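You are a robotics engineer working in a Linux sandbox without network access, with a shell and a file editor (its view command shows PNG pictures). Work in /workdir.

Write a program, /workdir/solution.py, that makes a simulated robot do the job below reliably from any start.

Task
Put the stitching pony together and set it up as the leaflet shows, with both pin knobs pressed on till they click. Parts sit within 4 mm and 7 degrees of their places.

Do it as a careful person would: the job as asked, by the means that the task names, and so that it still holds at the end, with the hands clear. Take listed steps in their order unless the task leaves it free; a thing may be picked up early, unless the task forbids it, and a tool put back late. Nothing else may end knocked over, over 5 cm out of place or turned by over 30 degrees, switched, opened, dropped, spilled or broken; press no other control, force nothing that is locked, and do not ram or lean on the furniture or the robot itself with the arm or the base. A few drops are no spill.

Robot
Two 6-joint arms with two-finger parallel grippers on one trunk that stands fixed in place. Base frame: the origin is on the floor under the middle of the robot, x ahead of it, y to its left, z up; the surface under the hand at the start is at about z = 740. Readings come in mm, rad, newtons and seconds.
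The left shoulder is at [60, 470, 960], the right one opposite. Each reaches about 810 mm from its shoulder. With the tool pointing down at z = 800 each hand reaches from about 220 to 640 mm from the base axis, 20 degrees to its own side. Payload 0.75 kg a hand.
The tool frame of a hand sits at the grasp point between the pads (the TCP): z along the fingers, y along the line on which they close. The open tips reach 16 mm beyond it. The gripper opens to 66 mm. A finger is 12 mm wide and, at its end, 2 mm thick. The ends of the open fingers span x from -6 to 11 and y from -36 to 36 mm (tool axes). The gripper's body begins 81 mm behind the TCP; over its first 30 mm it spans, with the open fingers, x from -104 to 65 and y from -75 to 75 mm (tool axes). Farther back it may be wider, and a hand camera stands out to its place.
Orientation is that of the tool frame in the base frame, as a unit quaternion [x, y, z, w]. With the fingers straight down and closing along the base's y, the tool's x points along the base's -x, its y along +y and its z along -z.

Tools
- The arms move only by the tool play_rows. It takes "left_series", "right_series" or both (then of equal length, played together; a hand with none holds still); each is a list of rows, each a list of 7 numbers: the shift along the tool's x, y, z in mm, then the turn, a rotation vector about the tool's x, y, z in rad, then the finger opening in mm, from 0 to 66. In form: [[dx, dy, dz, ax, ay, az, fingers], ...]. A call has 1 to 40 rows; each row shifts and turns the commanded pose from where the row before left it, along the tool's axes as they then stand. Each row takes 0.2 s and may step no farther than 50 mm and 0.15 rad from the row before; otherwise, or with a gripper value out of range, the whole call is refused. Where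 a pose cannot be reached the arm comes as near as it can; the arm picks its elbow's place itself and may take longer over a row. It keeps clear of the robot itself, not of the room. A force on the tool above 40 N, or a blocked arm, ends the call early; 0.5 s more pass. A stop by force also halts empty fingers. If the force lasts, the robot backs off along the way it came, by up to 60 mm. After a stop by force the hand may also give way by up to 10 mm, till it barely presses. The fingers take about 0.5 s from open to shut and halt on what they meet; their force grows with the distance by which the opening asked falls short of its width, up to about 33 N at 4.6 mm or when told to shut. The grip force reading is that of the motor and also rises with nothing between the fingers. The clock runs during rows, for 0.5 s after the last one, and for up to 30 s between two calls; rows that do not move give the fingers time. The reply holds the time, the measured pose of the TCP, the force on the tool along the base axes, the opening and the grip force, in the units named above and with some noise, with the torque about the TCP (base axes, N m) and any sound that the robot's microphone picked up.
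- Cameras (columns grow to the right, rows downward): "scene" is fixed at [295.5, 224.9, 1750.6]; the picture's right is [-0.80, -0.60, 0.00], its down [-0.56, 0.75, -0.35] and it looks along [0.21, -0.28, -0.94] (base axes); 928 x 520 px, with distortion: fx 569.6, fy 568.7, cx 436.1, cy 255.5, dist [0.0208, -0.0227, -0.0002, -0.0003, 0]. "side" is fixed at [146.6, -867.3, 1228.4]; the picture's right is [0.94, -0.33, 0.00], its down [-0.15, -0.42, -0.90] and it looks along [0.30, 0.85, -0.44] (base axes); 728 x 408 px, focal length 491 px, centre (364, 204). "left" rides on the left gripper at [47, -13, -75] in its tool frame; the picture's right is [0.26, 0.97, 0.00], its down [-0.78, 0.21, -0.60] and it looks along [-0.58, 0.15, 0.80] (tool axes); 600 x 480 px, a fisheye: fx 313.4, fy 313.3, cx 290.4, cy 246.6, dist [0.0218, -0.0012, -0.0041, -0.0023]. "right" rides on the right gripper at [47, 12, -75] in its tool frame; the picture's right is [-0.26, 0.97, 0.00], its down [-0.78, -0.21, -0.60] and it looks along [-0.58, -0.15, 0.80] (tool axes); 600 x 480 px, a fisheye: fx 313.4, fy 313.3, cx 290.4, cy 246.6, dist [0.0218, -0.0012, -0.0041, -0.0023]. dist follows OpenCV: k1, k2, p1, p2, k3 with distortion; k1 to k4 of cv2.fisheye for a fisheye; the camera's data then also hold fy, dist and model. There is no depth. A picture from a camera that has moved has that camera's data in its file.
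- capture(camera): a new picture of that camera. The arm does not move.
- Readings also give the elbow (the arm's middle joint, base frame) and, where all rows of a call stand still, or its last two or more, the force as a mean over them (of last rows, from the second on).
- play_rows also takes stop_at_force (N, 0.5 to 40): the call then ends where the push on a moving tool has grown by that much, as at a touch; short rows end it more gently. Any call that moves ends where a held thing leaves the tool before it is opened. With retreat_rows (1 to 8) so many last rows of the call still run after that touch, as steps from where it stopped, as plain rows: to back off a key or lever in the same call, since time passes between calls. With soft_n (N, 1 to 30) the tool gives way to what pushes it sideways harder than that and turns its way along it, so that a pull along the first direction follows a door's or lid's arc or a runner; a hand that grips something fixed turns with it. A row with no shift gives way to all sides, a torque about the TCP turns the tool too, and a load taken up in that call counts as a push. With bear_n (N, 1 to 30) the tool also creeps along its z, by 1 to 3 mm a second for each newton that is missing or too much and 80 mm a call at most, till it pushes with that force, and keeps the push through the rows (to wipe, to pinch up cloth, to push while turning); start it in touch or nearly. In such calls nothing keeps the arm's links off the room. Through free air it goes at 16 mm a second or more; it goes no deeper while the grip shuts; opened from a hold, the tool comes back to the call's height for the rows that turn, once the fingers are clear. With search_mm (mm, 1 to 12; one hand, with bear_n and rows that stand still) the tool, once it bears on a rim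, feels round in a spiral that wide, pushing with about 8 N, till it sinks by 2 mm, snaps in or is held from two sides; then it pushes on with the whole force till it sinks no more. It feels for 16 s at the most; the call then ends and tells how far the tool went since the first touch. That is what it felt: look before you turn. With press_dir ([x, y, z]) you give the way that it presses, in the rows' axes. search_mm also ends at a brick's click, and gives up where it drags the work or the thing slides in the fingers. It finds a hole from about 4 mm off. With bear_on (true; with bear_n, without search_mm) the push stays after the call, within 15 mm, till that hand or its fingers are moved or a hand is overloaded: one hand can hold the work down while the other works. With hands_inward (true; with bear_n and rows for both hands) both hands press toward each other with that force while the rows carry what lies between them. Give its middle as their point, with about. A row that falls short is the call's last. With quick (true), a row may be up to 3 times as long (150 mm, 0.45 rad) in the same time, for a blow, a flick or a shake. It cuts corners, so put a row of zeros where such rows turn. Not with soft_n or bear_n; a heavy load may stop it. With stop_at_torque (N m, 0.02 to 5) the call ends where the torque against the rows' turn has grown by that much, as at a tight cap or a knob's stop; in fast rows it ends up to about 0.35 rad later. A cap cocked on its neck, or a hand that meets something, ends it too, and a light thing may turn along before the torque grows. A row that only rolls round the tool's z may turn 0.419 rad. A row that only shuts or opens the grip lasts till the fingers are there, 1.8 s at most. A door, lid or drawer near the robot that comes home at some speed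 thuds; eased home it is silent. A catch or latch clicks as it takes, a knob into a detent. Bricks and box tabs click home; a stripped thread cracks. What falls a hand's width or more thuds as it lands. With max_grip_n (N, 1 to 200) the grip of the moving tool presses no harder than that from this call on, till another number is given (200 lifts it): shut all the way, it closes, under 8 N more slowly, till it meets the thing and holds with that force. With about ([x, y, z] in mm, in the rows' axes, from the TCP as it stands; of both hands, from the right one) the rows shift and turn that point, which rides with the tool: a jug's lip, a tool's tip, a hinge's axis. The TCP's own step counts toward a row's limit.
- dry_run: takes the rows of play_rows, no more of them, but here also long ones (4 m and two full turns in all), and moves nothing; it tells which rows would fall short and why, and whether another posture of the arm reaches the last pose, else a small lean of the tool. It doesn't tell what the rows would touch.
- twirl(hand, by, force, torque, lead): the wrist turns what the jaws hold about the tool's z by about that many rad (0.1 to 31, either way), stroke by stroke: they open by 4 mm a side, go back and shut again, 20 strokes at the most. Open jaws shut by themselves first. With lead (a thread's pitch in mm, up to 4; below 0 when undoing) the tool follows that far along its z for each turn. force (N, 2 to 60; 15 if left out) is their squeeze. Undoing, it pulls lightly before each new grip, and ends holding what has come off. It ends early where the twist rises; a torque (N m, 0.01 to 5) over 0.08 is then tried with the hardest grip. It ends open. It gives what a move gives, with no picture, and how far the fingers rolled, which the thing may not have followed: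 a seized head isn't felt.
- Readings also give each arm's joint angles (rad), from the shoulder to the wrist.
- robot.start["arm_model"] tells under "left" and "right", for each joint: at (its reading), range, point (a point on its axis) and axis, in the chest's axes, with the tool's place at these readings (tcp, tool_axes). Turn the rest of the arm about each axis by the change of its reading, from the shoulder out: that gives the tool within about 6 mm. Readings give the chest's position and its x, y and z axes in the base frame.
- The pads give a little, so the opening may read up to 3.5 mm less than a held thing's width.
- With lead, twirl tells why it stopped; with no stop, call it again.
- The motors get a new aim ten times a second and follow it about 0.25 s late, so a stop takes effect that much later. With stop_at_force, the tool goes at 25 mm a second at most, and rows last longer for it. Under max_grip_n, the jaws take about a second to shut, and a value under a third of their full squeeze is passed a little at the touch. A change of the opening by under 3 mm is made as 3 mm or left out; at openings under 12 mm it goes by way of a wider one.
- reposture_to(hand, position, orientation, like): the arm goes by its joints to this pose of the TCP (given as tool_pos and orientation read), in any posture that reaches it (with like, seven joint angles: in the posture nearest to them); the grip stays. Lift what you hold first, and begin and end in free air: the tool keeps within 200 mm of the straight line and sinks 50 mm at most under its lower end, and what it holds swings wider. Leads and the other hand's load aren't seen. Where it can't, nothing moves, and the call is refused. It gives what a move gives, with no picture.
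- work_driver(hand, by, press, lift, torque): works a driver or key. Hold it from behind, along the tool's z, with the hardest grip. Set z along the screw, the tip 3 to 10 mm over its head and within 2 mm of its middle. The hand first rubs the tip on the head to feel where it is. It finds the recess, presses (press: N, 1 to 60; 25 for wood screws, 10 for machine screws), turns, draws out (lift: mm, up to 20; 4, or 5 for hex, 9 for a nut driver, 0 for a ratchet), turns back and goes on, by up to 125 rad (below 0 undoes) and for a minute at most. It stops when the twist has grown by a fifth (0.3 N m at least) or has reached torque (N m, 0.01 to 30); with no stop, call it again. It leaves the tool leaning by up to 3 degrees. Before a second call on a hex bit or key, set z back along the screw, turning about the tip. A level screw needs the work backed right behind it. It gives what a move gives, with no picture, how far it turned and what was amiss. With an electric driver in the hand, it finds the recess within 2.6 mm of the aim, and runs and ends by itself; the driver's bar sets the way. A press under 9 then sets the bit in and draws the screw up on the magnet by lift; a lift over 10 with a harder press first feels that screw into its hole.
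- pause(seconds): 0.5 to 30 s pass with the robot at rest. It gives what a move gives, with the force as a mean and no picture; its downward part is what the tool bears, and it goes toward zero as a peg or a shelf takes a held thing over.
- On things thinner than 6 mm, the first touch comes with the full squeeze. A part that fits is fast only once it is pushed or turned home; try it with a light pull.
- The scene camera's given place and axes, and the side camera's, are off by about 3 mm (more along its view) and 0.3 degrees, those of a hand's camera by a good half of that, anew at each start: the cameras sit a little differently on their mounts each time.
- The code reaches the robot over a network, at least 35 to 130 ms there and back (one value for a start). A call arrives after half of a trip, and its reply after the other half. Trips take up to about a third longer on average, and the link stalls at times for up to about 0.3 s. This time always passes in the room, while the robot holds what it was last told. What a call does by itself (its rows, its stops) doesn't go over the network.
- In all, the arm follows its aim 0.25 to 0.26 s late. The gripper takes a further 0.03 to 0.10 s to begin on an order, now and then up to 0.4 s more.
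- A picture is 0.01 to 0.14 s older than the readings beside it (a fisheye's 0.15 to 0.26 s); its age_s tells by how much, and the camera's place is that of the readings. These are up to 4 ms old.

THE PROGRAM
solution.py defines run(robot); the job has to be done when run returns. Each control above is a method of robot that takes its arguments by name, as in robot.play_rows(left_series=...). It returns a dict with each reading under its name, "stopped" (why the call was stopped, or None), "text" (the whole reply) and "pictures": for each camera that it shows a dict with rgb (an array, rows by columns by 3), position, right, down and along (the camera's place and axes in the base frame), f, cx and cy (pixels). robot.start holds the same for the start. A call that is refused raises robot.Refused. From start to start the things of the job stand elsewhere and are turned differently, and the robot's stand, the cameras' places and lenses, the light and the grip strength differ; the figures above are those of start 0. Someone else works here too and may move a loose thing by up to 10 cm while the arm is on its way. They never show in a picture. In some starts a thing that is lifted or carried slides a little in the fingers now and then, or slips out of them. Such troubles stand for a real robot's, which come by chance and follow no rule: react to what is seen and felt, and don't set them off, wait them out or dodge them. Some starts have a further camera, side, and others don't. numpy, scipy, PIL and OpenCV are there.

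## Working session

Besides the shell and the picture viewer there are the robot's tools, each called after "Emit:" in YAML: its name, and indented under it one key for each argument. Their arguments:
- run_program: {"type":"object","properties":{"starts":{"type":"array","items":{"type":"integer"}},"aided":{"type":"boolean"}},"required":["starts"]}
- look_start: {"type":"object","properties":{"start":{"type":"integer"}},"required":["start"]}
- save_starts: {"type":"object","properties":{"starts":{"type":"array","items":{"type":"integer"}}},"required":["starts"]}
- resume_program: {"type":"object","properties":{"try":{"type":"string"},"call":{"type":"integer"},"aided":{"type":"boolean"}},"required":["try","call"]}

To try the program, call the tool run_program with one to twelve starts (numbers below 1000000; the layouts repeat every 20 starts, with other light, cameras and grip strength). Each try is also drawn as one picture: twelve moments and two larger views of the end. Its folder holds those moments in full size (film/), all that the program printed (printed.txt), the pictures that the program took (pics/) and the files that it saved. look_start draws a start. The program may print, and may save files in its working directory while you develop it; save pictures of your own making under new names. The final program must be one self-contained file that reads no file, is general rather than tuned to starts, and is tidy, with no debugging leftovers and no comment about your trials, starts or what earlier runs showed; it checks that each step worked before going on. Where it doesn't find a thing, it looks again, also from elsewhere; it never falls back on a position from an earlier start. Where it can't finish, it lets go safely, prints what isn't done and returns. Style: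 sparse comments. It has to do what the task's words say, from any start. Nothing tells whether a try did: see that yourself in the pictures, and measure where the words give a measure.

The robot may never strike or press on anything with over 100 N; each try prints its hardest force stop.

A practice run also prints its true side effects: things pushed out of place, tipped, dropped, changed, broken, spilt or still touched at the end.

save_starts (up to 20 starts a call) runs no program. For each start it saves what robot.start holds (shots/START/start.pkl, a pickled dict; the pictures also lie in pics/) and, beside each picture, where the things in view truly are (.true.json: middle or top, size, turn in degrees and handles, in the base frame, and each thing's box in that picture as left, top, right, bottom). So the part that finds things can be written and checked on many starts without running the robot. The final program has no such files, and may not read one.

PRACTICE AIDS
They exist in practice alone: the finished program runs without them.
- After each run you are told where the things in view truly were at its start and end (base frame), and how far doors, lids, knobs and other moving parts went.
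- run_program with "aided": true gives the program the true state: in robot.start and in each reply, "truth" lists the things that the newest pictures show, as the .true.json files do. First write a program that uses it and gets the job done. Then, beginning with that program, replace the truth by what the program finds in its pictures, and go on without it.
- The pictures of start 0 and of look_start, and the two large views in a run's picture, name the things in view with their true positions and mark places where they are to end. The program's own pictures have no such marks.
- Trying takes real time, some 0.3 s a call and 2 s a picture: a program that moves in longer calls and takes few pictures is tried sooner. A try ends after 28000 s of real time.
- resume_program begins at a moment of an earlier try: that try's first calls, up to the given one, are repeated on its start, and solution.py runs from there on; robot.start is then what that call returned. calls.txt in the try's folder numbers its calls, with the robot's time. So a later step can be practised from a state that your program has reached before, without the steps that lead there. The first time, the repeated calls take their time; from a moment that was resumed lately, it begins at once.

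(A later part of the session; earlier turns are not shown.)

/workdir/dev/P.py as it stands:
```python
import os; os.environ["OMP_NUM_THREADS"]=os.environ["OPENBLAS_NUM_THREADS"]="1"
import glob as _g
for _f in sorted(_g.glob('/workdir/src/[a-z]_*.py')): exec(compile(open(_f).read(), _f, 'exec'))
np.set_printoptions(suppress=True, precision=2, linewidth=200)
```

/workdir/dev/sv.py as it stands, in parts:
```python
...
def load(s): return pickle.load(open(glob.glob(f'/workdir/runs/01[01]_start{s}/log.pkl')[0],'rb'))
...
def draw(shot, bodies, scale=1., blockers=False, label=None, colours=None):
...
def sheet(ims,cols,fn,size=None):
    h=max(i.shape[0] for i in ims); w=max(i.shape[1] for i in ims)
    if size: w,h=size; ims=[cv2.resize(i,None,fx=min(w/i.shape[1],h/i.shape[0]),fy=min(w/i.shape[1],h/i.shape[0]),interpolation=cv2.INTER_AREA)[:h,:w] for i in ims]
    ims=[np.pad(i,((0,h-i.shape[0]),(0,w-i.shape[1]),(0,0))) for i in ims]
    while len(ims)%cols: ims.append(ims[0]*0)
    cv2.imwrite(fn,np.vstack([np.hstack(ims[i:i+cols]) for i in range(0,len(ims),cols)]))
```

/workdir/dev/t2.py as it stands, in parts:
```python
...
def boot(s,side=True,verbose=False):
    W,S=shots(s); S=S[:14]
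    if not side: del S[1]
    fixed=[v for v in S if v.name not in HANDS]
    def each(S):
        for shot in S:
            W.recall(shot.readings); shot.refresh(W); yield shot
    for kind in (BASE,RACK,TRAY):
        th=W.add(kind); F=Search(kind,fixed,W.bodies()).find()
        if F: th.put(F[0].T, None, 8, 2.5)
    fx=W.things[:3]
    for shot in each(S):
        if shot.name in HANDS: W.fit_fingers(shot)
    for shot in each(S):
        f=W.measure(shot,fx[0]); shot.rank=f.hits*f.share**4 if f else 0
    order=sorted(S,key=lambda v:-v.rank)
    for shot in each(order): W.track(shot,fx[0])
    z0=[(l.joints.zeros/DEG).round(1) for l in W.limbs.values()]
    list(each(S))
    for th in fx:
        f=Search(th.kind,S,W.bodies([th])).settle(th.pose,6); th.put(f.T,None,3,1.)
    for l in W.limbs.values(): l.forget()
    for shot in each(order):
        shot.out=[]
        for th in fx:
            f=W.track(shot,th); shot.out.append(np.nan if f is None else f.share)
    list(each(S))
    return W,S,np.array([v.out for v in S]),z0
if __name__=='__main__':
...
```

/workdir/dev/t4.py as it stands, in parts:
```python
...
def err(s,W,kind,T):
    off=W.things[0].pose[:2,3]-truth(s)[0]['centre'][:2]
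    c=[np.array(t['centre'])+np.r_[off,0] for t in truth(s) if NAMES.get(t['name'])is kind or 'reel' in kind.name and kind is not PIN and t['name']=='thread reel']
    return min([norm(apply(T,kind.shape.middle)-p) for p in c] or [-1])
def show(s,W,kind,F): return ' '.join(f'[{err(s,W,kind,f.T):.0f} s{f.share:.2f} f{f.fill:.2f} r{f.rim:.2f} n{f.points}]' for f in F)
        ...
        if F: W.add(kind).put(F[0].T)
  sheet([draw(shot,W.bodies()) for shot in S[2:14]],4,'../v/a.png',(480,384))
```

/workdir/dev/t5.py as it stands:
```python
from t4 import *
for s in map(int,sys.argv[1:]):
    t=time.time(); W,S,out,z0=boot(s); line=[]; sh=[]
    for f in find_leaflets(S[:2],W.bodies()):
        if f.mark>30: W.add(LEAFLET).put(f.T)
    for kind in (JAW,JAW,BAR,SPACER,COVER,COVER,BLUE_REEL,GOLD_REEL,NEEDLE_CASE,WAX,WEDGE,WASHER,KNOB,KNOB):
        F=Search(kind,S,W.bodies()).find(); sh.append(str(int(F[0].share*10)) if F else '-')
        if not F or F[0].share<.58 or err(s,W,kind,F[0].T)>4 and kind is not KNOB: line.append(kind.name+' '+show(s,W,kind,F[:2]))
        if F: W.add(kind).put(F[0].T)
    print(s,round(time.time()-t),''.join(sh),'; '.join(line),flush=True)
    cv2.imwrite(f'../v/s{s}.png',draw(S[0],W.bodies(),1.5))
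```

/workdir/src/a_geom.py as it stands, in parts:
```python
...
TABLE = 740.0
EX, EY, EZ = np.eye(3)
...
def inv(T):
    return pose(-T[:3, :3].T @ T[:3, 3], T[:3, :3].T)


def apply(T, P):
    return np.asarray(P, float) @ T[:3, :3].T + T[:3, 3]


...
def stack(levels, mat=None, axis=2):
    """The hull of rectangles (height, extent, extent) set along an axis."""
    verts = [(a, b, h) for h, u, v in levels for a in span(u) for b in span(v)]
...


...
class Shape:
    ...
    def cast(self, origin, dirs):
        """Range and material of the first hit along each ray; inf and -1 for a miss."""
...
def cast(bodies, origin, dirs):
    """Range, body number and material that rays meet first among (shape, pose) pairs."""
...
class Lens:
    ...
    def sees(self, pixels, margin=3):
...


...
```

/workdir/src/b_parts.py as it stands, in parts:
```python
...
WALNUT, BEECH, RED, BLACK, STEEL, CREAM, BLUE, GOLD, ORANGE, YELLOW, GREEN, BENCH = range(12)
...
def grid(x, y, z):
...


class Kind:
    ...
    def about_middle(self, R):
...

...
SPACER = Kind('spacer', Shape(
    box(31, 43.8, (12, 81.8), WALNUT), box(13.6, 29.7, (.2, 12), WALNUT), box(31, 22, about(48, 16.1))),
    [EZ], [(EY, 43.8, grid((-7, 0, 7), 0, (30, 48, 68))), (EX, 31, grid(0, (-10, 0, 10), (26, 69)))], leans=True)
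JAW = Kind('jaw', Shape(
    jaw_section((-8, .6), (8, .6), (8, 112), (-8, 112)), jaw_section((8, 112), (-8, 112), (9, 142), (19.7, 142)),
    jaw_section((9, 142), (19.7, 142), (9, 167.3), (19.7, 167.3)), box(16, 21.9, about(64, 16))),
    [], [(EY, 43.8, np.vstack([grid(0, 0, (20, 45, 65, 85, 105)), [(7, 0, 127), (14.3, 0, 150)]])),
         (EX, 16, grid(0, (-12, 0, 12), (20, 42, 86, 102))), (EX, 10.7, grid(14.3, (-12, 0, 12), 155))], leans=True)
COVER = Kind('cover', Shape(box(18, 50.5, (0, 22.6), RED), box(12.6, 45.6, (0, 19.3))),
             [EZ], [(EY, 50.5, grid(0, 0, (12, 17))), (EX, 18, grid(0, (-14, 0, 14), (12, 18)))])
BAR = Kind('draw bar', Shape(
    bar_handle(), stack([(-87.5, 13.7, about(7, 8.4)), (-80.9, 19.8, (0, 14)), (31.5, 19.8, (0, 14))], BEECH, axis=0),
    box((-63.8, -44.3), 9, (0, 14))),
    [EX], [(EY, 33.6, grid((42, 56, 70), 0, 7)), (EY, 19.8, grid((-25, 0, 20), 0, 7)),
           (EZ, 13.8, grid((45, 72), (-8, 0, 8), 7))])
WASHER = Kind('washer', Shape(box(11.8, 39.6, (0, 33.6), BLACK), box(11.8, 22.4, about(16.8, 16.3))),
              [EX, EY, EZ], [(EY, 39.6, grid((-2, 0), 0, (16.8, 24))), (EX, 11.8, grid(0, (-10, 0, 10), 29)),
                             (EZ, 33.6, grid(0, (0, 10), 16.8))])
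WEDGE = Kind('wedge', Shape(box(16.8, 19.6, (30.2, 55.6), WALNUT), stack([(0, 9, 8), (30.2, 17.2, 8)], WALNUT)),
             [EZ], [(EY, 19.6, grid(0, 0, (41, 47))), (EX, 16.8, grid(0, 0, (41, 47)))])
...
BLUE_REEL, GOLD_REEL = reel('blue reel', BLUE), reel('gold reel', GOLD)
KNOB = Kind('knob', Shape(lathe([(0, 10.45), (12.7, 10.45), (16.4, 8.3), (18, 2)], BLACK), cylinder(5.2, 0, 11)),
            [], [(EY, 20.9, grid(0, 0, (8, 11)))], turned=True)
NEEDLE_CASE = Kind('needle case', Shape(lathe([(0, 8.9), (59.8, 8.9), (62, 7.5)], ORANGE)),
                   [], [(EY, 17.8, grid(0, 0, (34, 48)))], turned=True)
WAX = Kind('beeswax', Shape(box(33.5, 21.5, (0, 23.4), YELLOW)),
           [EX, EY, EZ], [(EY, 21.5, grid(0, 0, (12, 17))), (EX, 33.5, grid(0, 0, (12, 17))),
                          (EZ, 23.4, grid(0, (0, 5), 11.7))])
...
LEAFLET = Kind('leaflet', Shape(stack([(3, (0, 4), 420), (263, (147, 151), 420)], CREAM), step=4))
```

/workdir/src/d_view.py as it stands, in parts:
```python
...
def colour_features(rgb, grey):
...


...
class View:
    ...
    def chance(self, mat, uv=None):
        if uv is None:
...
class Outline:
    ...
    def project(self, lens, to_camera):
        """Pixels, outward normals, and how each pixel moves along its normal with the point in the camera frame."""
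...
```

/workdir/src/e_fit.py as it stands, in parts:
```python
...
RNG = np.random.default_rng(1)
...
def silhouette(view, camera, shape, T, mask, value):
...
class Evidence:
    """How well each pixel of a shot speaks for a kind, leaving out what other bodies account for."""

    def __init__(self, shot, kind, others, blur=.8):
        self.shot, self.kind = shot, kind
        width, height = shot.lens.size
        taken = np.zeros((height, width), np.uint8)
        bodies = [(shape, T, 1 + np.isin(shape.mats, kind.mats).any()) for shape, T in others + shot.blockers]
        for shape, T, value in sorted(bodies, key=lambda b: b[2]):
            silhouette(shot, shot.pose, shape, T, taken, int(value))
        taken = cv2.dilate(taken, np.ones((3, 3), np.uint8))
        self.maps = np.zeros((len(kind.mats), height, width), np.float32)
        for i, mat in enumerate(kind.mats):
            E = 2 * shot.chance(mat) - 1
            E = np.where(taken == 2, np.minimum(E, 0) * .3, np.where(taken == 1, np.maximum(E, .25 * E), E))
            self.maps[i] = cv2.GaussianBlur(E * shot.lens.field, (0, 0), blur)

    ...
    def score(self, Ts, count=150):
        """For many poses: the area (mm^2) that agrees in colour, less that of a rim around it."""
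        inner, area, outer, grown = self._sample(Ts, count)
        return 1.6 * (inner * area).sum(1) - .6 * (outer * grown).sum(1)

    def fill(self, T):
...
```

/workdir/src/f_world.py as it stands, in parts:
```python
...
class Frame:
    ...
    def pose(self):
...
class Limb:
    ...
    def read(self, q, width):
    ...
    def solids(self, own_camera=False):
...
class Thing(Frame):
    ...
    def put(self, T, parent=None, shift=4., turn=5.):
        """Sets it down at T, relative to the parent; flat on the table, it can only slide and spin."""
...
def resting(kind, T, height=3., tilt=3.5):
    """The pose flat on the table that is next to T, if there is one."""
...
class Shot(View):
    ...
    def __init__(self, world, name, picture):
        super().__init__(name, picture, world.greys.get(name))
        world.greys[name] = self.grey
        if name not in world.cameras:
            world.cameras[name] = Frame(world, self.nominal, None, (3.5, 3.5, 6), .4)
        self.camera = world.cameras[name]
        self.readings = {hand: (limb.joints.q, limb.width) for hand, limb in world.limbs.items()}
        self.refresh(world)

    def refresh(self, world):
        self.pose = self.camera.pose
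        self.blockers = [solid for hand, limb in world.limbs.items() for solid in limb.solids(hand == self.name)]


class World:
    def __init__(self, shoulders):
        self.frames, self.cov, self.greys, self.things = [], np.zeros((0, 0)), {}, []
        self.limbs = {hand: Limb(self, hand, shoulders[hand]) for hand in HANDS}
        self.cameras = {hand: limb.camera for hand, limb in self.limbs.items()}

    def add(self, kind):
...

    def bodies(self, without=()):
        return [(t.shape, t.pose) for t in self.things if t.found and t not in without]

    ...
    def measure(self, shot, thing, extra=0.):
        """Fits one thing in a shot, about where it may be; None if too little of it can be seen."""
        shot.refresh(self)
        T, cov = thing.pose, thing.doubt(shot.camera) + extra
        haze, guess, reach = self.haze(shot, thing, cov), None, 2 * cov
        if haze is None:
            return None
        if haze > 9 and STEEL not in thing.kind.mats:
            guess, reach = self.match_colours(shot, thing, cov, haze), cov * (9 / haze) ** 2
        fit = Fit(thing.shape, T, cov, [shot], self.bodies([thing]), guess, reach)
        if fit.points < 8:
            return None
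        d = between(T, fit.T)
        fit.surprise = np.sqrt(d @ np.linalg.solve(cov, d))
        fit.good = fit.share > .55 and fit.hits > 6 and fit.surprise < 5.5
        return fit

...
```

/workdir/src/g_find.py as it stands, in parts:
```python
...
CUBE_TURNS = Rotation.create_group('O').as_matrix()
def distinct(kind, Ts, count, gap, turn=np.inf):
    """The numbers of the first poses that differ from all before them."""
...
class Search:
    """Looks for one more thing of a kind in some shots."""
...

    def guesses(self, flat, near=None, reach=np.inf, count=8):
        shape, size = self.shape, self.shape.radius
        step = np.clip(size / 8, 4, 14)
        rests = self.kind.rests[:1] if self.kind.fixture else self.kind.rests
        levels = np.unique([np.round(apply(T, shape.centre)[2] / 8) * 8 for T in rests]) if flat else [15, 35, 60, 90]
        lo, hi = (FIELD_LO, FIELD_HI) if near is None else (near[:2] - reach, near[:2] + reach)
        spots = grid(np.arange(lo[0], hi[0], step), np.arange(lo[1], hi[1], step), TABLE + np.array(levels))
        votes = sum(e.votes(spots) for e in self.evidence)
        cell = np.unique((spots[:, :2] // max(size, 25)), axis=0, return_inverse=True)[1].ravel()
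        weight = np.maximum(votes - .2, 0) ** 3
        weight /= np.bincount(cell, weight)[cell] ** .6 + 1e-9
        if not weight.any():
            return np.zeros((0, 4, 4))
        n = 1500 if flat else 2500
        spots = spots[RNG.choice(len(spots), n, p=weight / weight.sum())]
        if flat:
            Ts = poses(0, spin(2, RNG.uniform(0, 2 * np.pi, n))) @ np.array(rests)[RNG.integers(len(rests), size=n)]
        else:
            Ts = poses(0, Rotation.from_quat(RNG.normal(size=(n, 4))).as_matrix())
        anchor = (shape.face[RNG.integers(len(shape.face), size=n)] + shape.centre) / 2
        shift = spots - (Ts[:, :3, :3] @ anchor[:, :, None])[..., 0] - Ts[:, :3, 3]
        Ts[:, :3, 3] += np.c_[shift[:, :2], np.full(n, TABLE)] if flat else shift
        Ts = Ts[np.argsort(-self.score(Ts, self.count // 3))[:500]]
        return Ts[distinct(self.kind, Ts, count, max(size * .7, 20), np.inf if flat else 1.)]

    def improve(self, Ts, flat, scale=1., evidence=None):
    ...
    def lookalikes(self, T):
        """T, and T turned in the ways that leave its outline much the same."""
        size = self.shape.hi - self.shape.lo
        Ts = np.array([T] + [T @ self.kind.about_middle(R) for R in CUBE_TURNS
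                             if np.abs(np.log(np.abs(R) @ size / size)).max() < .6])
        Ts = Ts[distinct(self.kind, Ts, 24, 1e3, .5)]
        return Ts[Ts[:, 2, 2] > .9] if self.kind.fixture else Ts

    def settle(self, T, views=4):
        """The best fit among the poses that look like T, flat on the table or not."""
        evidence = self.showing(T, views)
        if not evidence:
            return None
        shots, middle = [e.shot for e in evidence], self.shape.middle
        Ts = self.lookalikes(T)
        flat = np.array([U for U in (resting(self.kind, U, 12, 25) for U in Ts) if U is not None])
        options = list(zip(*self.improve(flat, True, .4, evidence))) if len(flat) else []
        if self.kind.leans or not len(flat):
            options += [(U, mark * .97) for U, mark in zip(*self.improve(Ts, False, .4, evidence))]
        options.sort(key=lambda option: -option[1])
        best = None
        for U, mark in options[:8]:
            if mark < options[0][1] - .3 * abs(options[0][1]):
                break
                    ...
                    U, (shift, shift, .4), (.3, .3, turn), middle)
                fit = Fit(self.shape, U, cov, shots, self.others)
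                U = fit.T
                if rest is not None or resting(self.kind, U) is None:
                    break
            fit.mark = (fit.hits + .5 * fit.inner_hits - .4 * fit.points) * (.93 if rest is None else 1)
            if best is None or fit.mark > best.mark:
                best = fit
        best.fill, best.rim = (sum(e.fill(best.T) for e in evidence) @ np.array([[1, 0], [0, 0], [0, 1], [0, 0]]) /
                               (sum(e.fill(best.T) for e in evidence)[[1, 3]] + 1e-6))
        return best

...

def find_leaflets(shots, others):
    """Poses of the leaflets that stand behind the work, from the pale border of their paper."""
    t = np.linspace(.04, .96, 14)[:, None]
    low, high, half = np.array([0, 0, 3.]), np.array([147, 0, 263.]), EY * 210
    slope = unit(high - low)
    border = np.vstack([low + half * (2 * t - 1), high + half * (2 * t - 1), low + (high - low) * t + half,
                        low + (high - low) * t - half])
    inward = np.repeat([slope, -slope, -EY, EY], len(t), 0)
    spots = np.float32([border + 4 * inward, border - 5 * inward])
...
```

View /workdir/v/a.png

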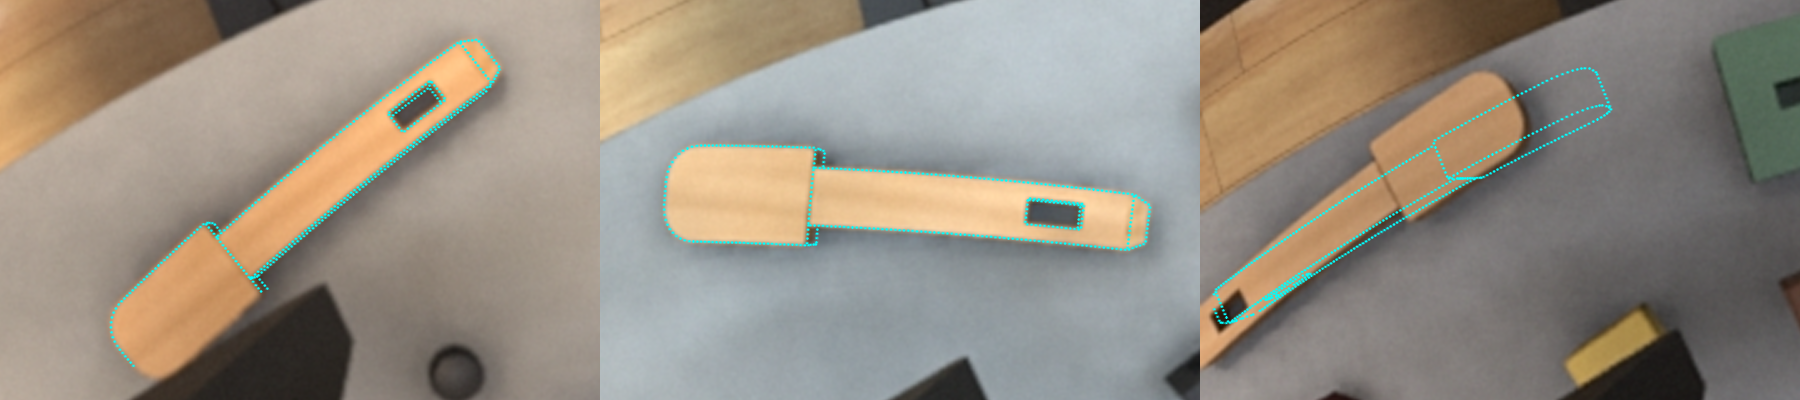

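```bash
cd /workdir; python3 - <<'EOF'
p='src/g_find.py'; s=open(p).read()
s=s.replace("""        size = self.shape.hi - self.shape.lo
        Ts = np.array([T] + [T @ self.kind.about_middle(R) for R in CUBE_TURNS
                             if np.abs(np.log(np.abs(R) @ size / size)).max() < .6])
""","""        size = self.shape.hi - self.shape.lo
        Ts = np.array([T] + [T @ self.kind.about_middle(R) for R in CUBE_TURNS
                             if (np.abs(R) @ size)[size.argmax()] > .55 * size.max()])
""")
s=s.replace("resting(self.kind, U, 12, 25)","resting(self.kind, U, 25, 25)")
s+='''

def find_table_edge(shots):
    """The table's front edge, as x at y = 0 and its slope."""
    lines, y = grid(np.arange(150, 420, 2), np.arange(-6, 7) * .01, 0), np.arange(-450, 450, 15.)
    spots = np.stack(np.broadcast_arrays(lines[:, :1] + lines[:, 1:2] * y, y, TABLE), -1)
    marks = sum(np.nan_to_num(shot.bare(spots + a * EX) - shot.bare(spots - a * EX)) for shot in shots for a in (4, 12, 30))
    return lines[marks.sum(1).argmax(), :2]
'''
open(p,'w').write(s)
p='src/e_fit.py'; s=open(p).read()
s=s.replace("""        taken = cv2.dilate(taken, np.ones((3, 3), np.uint8))
""","""        taken = cv2.dilate(taken, np.ones((3, 3), np.uint8))
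        taken[(taken == 0) & shot.backdrop()] = 3
""")
s=s.replace("""            E = np.where(taken == 2, np.minimum(E, 0) * .3, np.where(taken == 1, np.maximum(E, .25 * E), E))
""","""            E *= np.float32([[1, .25, .3, 1], [1, 1, 0, .08]])[(E > 0) * 1, taken]
""")
open(p,'w').write(s)
p='src/f_world.py'; s=open(p).read()
s=s.replace("""        self.camera = world.cameras[name]
""","""        self.camera, self.world = world.cameras[name], world
""")
s=s.replace("""        self.refresh(world)

    def refresh(self, world):
        self.pose = self.camera.pose
        self.blockers = [solid for hand, limb in world.limbs.items() for solid in limb.solids(hand == self.name)]
""","""        self.refresh()

    def refresh(self):
        self.pose = self.camera.pose
        self.blockers = [solid for hand, limb in self.world.limbs.items() for solid in limb.solids(hand == self.name)]

    def backdrop(self):
        \"\"\"Which pixels look past the table.\"\"\"
        width, height = self.lens.size
        rays = self.lens.rays(grid(np.arange(1.5, height, 4), np.arange(1.5, width, 4), 0)[:, 1::-1]) @ self.pose[:3, :3].T
        spots = self.pose[:3, 3] + rays * (self.pose[2, 3] - TABLE) / np.maximum(-rays[:, 2:], 1e-3)
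        off = np.uint8(self.world.inset(spots) < 0).reshape(len(np.arange(1.5, height, 4)), -1)
        return cv2.resize(off, (width, height), interpolation=cv2.INTER_NEAREST) > 0

    def bare(self, spots):
        \"\"\"The chance that the bare table shows at these points; nan where they are out of view.\"\"\"
        P = apply(inv(self.pose), spots)
        uv = self.lens.project(P)
        return np.where(self.lens.sees(uv) & (P[..., 2] > 10), self.chance(BENCH, uv) + self.chance(CREAM, uv), np.nan)
""")
s=s.replace("shot.refresh(self)","shot.refresh()")
s=s.replace("""        self.limbs = {hand: Limb""","""        self.edge = np.array([200., 0.])
        self.limbs = {hand: Limb""")
s=s.replace("""    def bodies(self, without=()):""","""    def inset(self, P):
        \"\"\"How far points lie within the part of the table that is in use.\"\"\"
        x, y = P[..., 0], P[..., 1]
        return np.minimum(np.minimum(x - self.edge[0] - self.edge[1] * y, 1000 - x), 780 - np.abs(y))

    def bodies(self, without=()):""")
open(p,'w').write(s)
EOF
cd dev; sed -i 's/refresh(W)/refresh()/g' *.py
sed -i 's/^    for kind in (BASE,RACK,TRAY):/    W.edge=find_table_edge(fixed)\n    for kind in (BASE,RACK,TRAY):/' t2.py
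sed -i "s/    list(each(S))\n    return/XX/; s/^    return W,S,np.array/    W.edge=find_table_edge(S)\n    return W,S,np.array/" t2.py
sed -i "s/print(s,round(time.time()-t),/print(s,round(time.time()-t),W.edge,/" t5.py
python3 t5.py 0 1 2 3 4 5 6 7 8 9 > /tmp/o1 & python3 t5.py 10 11 12 13 14 15 16 17 18 19 > /tmp/o2; wait; cat /tmp/o1 /tmp/o2
```

```text
0 22 [284.   0.] 88879966988788 
1 22 [230.   0.] 87849866997797 spacer [473 s0.42 f0.82 r0.17 n39] [428 s0.35 f0.55 r-0.08 n114]
2 21 [284.   0.] 98449766888788 draw bar [15 s0.46 f0.44 r-0.76 n595] [144 s0.24 f0.48 r-0.27 n211]; spacer [491 s0.41 f0.84 r-0.12 n254] [534 s0.36 f0.80 r0.10 n118]
3 22 [228.   0.] 88889866983788 wedge [149 s0.39 f0.88 r0.19 n63] [77 s0.31 f0.84 r0.34 n60]
4 20 [282.   0.] 66449867887798 draw bar [312 s0.42 f0.26 r-0.20 n279] [95 s0.29 f-0.00 r-0.33 n370]; spacer [486 s0.42 f0.74 r0.07 n51] [413 s0.40 f0.84 r-0.16 n214]
5 22 [228.   0.] 99779866277798 needle case [596 s0.29 f0.90 r-0.02 n127] [562 s0.28 f0.91 r0.16 n181]
6 22 [276.   0.] 78789956483898 blue reel [1 s0.57 f0.39 r-0.58 n252]; needle case [431 s0.44 f0.72 r-0.22 n190] [451 s0.26 f0.95 r0.00 n201]; wedge [518 s0.36 f0.84 r0.32 n31]
7 23 [234.   0.] 88889976984888 wedge [1 s0.48 f0.57 r-0.82 n198]
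8 24 [232.   0.] 88879867986798 
9 23 [284.   0.] 99787866887798 
10 22 [282.   0.] 88889867878798 
11 23 [228.   0.] 88888866983788 wedge [445 s0.30 f0.93 r0.23 n93]
12 22 [232.   0.] 77789865887798 
13 20 [232.    -0.01] 88889866987799 
14 22 [282.   0.] 85878866987798 jaw [2 s0.50 f0.92 r-0.97 n633] [437 s0.47 f0.72 r-0.71 n453]
15 23 [278.   0.] 58879967988798 
16 22 [280.   0.] 88889866987798 
17 22 [330.   0.] 88889866987898 
18 23 [226.   0.] 88859967988788 spacer [588 s0.57 f0.77 r0.18 n14] [549 s0.38 f0.85 r0.02 n248]
19 22 [234.   0.] 86889956484898 needle case [510 s0.40 f0.84 r-0.14 n165] [537 s0.36 f0.71 r-0.12 n154]; wedge [490 s0.42 f0.91 r0.41 n36]
```

```bash
cd /workdir; python3 - <<'EOF'
p='src/e_fit.py'; s=open(p).read()
s=s.replace("""        return 1.6 * (inner * area).sum(1) - .6 * (outer * grown).sum(1)
""","""        return 1.6 * (inner * area).sum(1) - 1.35 * (outer * grown).sum(1) * area.sum(1) / grown.sum(1)
""")
open(p,'w').write(s)
p='src/g_find.py'; s=open(p).read()
a=s.index("        best.fill, best.rim = "); b=s.index("def find_leaflets")
s=s[:a]+'''        inner, inner_area, outer, outer_area = sum(e.fill(best.T) for e in evidence)
        best.contrast = inner / (inner_area + 1e-6) - outer / (outer_area + 1e-6)
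        best.merit = best.share * min(best.contrast, 1) * min(best.points / 40, 1)
        return best

    def find(self, near=None, reach=np.inf, anyhow=False):
        """The best fit among the likeliest places, or None."""
        options, best = [], None
        for flat in (True, False) if self.kind.leans or anyhow else (True,):
            Ts = self.guesses(flat, near, reach)
            if len(Ts):
                options += zip(*self.improve(Ts, flat))
        Ts = np.array([T for T, mark in sorted(options, key=lambda option: -option[1]) if mark > 0]).reshape(-1, 4, 4)
        for T in Ts[distinct(self.kind, Ts, 6, self.shape.radius * .5)]:
            fit = self.settle(T)
            if fit and .25 < fit.merit < .7:
                fit = max(fit, self.settle(fit.T) or fit, key=lambda f: f.merit)
            if fit and (best is None or fit.merit > best.merit):
                best = fit
            if best and best.merit > .7:
                break
        return best


'''+s[b:]
s=s.replace("reach=np.inf, count=8)","reach=np.inf, count=10)")
open(p,'w').write(s)
EOF
cd dev; sed -i 's/if F: th.put(F\[0\].T/if F: th.put(F.T/' t2.py
sed -i "s/^def show.*/def show(s,W,kind,f): return f and f'[{err(s,W,kind,f.T):.0f} s{f.share:.2f} c{f.contrast:.2f} n{f.points} at {apply(f.T,kind.shape.middle).round()}]' or '-'/" t4.py
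sed -i 's/F\[0\]/F/g; s/F\[:2\]/F/; s/F.share\*10/F.merit*10/; s/F.share<.58/F.merit<.5/' t5.py
python3 t5.py 0 1 2 3 4 5 6 7 8 9 > /tmp/o1 & python3 t5.py 10 11 12 13 14 15 16 17 18 19 > /tmp/o2; wait; cat /tmp/o1 /tmp/o2
```

```text
0 24 [284.   0.] 88849966988788 spacer [1 s0.46 c1.17 n472 at [535. 133. 776.]]
1 21 [230.   0.] 88777866987788 
2 20 [284.   0.] 89787966887687 
3 20 [228.   0.] 88888866987788 
4 26 [282.   0.] 66249867887798 draw bar [351 s0.36 c0.59 n294 at [ 279. -416.  755.]]; spacer [422 s0.44 c0.99 n240 at [783.  14. 781.]]
5 21 [228.   0.] 98789866877798 
6 21 [276.   0.] 78889956888898 
7 19 [234.   0.] 88889877988889 
8 23 [232.   0.] 86979867987788 
9 20 [284.   0.] 99889866887778 
10 20 [282.   0.] 88888966878787 
11 23 [228.   0.] 88888866987788 
12 20 [230.   0.] 77788965887788 
13 21 [232.   0.] 88889866987789 
14 19 [282.   0.] 88878866987798 
15 23 [280.   0.] 78889967988788 
16 22 [280.   0.] 88889866987789 
17 20 [330.   0.] 88888956987889 
18 21 [226.   0.] 79889867988798 
19 25 [234.   0.] 86889957984788 wedge [1 s0.46 c1.30 n120 at [282. 339. 768.]]
```

```bash
cd /workdir/dev; cat > t7.py <<'EOF'
from t4 import *
s=4
W,S,out,z0=boot(s)
for f in find_leaflets(S[:2],W.bodies()):
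    print(f.mark,f.T[:3,3])
    if f.mark>30: W.add(LEAFLET).put(f.T)
for kind in (JAW,JAW,BAR,SPACER):
    se=Search(kind,S,W.bodies()); 
    for flat in (True,False):
        Ts=se.guesses(flat); Ts,m=se.improve(Ts,flat); print(kind.name,flat,[(round(err(s,W,kind,T)),int(x/1000)) for T,x in zip(Ts,m)])
    F=se.find(); print(show(s,W,kind,F)); W.add(kind).put(F.T)
sheet([draw(S[k],W.bodies()) for k in (0,1,2,3,4,6,8,9)],4,'../v/a.png',(500,400))
EOF
python3 t7.py
```

```text
87.79406074019789 [738.6   95.21 741.81]
81.39619213389233 [ 746.65 -596.32  741.84]
20.785642671049573 [705.45 563.94 739.79]
jaw True [(3, 37), (7, 35), (88, 15), (83, 14), (87, 10), (655, 10), (71, 8), (405, 6), (870, 4), (345, 3)]
jaw False [(10, 28), (23, 27), (13, 26), (7, 25), (12, 22), (47, 21), (61, 18), (32, 16), (46, 15), (50, 14)]
[1 s0.69 c1.56 n668 at [364. 337. 753.]]
jaw True [(10, 31), (88, 15), (91, 13), (644, 10), (90, 8), (73, 8), (739, 7), (386, 7)]
jaw False [(10, 28), (6, 28), (11, 25), (7, 23), (53, 21), (20, 18), (32, 18), (38, 16), (49, 15), (57, 13)]
[1 s0.66 c1.26 n466 at [608. 315. 831.]]
draw bar True [(153, 10), (123, 7), (261, 7), (308, 6), (104, 6), (132, 5), (455, 4), (421, 4), (306, 2), (473, 2)]
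draw bar False [(415, 10), (405, 10), (420, 10), (434, 9), (425, 8), (420, 8), (427, 8), (393, 7), (424, 6), (443, 5)]
[98 s0.28 c0.59 n379 at [277. -49. 755.]]
spacer True [(493, 11), (416, 11), (306, 11), (426, 11), (475, 10), (290, 9), (453, 9), (491, 9), (195, 7), (346, 5)]
spacer False [(492, 16), (434, 16), (430, 15), (430, 14), (490, 13), (422, 13), (493, 13), (305, 13), (423, 11), (313, 11)]
[422 s0.41 c0.92 n278 at [777.  11. 783.]]
```

View /workdir/v/a.png

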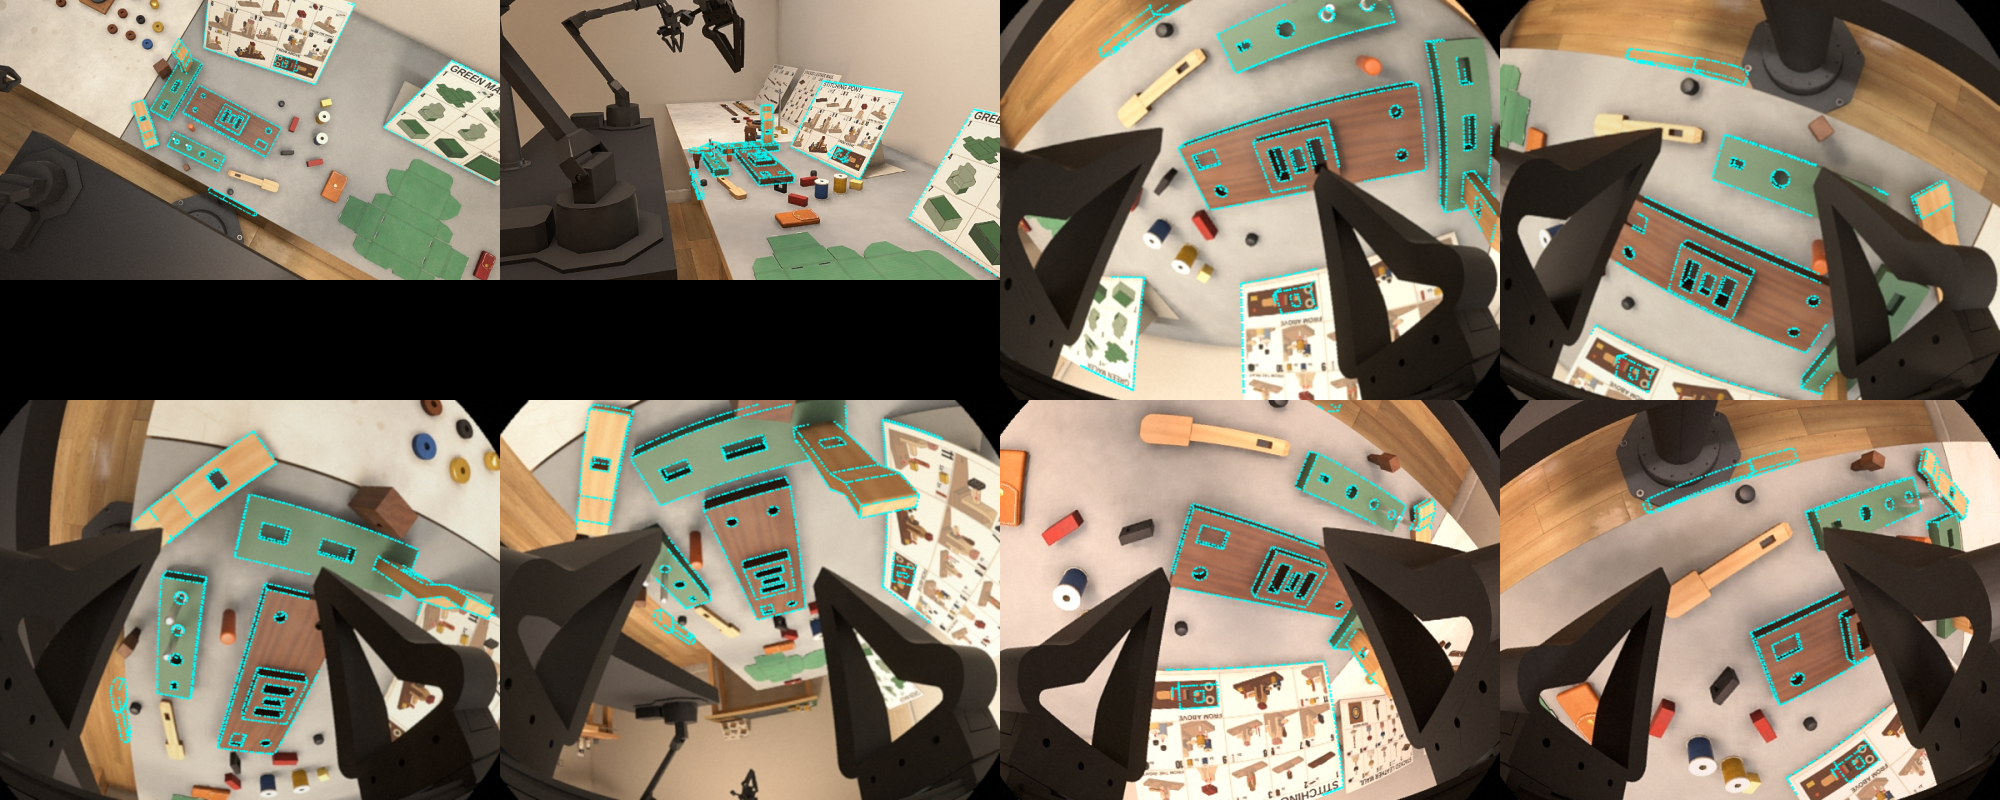

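```bash
cd /workdir; python3 - <<'EOF'
p='src/e_fit.py'; s=open(p).read()
s=s.replace("""        bodies = [(shape, T, 1 + np.isin(shape.mats, kind.mats).any()) for shape, T in others + shot.blockers]
        for shape, T, value in sorted(bodies, key=lambda b: b[2]):
            silhouette(shot, shot.pose, shape, T, taken, int(value))
        taken = cv2.dilate(taken, np.ones((3, 3), np.uint8))
        taken[(taken == 0) & shot.backdrop()] = 3
""","""        bodies = [(shape, T, 2 if shape is LEAFLET.shape else 4 if np.isin(shape.mats, kind.mats).any() else 3)
                  for shape, T in others + shot.blockers]
        for shape, T, value in sorted(bodies, key=lambda b: b[2]):
            silhouette(shot, shot.pose, shape, T, taken, value)
        taken = np.maximum(cv2.dilate(taken, np.ones((3, 3), np.uint8)), shot.backdrop())
""")
s=s.replace("np.float32([[1, .25, .3, 1], [1, 1, 0, .08]])[(E > 0) * 1, taken]","self.SAY[(E > 0) * 1, taken]")
s=s.replace("""account for.\"\"\"

""","""account for.\"\"\"

    # Weights against and for, over: bare table, backdrop, print, a body of another colour, one of the same colour.
    SAY = np.float32([[1, .3, .5, .25, .3], [1, .05, .3, 1, 0]])

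""")
open(p,'w').write(s)
EOF
cd dev; cat > t8.py <<'EOF'
from t4 import *
for s in map(int,sys.argv[1:]):
    W,S,out,z0=boot(s); good=[]
    for f in find_leaflets(S[:2],W.bodies()):
        if f.mark>30: W.add(LEAFLET).put(f.T)
    for kind in (JAW,JAW,BAR,SPACER,COVER,COVER,BLUE_REEL,GOLD_REEL,NEEDLE_CASE,WAX,WEDGE,WASHER,KNOB,KNOB):
        F=Search(kind,S,W.bodies()).find()
        if F and F.merit>.42 and (err(s,W,kind,F.T)<4 or kind is KNOB): W.add(kind).put(F.T)
        else: print(s,'miss',kind.name)
    for th in W.things[1:3]:
        F=Search(th.kind,S,W.bodies([th])).find(); th.put(F.T); print(s,th.kind.name,round(F.merit,2),end='; ')
    rows=[]; B=W.bodies()
    for k,shot in enumerate(S):
        uv=grid(np.arange(4,shot.lens.size[0]-4,2),np.arange(4,shot.lens.size[1]-4,2),0)[:,:2]; n=len(np.arange(4,shot.lens.size[0]-4,2))
        d=shot.lens.rays(uv)@shot.pose[:3,:3].T; depth,who,mat=cast(B+shot.blockers,shot.pose[:3,3],d)
        P=shot.pose[:3,3]+d*(shot.pose[2,3]-TABLE)/np.maximum(-d[:,2:],1e-3)
        mat[(who<0)&(W.inset(P)>15)&(P[:,1]<250)&(P[:,1]>-300)&(P[:,0]<700)]=BENCH
        mat[who>=len(B)]=-1; mat[np.isin(who,[i for i,t in enumerate(W.things) if t.kind is LEAFLET])]=-1; mat[~shot.lens.sees(uv)]=-1
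        M=np.uint8(mat+1).reshape(n,-1); K=np.ones((3,3),np.uint8); ok=((cv2.erode(M,K)==cv2.dilate(M,K))&(M>0)).ravel()
        for m in np.unique(mat[ok]):
            i=np.flatnonzero(ok&(mat==m)); 
            for w in np.unique(who[i]):
                j=i[who[i]==w]; j=RNG.choice(j,min(len(j),40 if w>=0 else 150),replace=False); u=uv[j].astype(int)
                rows.append(np.c_[shot.image[u[:,1],u[:,0]],np.tile(shot.grey,(len(j),1)),np.full(len(j),m),np.full(len(j),s),np.full(len(j),k)])
    pickle.dump(dict(rows=np.vstack(rows),things=[(t.kind.name,t.pose) for t in W.things],edge=W.edge,limbs={h:(l.shoulder.T,l.joints.zeros,l.camera.T) for h,l in W.limbs.items()}),open(f'w{s}.pkl','wb'))
    print()
EOF
python3 t8.py 0 1 2 3 4 5 6 7 8 9 > /tmp/o1 & python3 t8.py 10 11 12 13 14 15 16 17 18 19 > /tmp/o2; wait; cat /tmp/o1 /tmp/o2 | tr '\n' ' '
cat > t9.py <<'EOF'
from sv import *
R=np.vstack([pickle.load(open(f'w{s}.pkl','rb'))['rows'] for s in range(20)]); F=colour_features(R[:,:3],R[:,3:6])
im=np.full((1000,1800,3),255,np.uint8)
for i in RNG.permutation(len(R))[:120000]:
    m=int(R[i,6]); c=[(20,50,110),(60,160,230),(0,0,230),(0,0,0),(0,0,0),(200,200,0),(230,0,0),(0,130,130),(255,0,255),(0,230,230),(0,160,0),(150,150,150)][m]
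    r,b,g=F[i]
    cv2.circle(im,(int((r+.6)*300),int((.9-b)*400)),1,c,-1); cv2.circle(im,(600+int((r+.6)*300),int((.9-g)*300)),1,c,-1)
    if m in (BEECH,YELLOW,CREAM,BENCH): cv2.circle(im,(1200+int((r+.1)*900),int((256-R[i,0])*4)),1,c,-1)
cv2.imwrite('../v/a.png',im); print(np.bincount(R[:,6].astype(int)), np.percentile(R[:,4],[1,10,50,90,99]))
EOF
python3 t9.py
```

```text
0 rack 0.79; 0 pin tray 0.79;  1 rack 0.85; 1 pin tray 0.79;  2 rack 0.88; 2 pin tray 0.75;  3 rack 0.87; 3 pin tray 0.74;  4 miss jaw 4 miss draw bar 4 miss spacer 4 rack 0.74; 4 pin tray 0.77;  5 miss spacer 5 rack 0.87; 5 pin tray 0.74;  6 rack 0.89; 6 pin tray 0.84;  7 rack 0.74; 7 pin tray 0.81;  8 rack 0.86; 8 pin tray 0.78;  9 rack 0.9; 9 pin tray 0.8;  10 miss draw bar 10 rack 0.89; 10 pin tray 0.82;  11 rack 0.85; 11 pin tray 0.71;  12 rack 0.82; 12 pin tray 0.67;  13 rack 0.91; 13 pin tray 0.76;  14 rack 0.84; 14 pin tray 0.76;  15 rack 0.82; 15 pin tray 0.8;  16 rack 0.89; 16 pin tray 0.8;  17 rack 0.9; 17 pin tray 0.84;  18 miss spacer 18 rack 0.85; 18 pin tray 0.81;  19 rack 0.81; 19 pin tray 0.74;  [24164 23604 14882 16430     0  9524  6706  5869  7155  7039 20385 42000] [127.88 140.67 164.89 200.84 215.41]
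```

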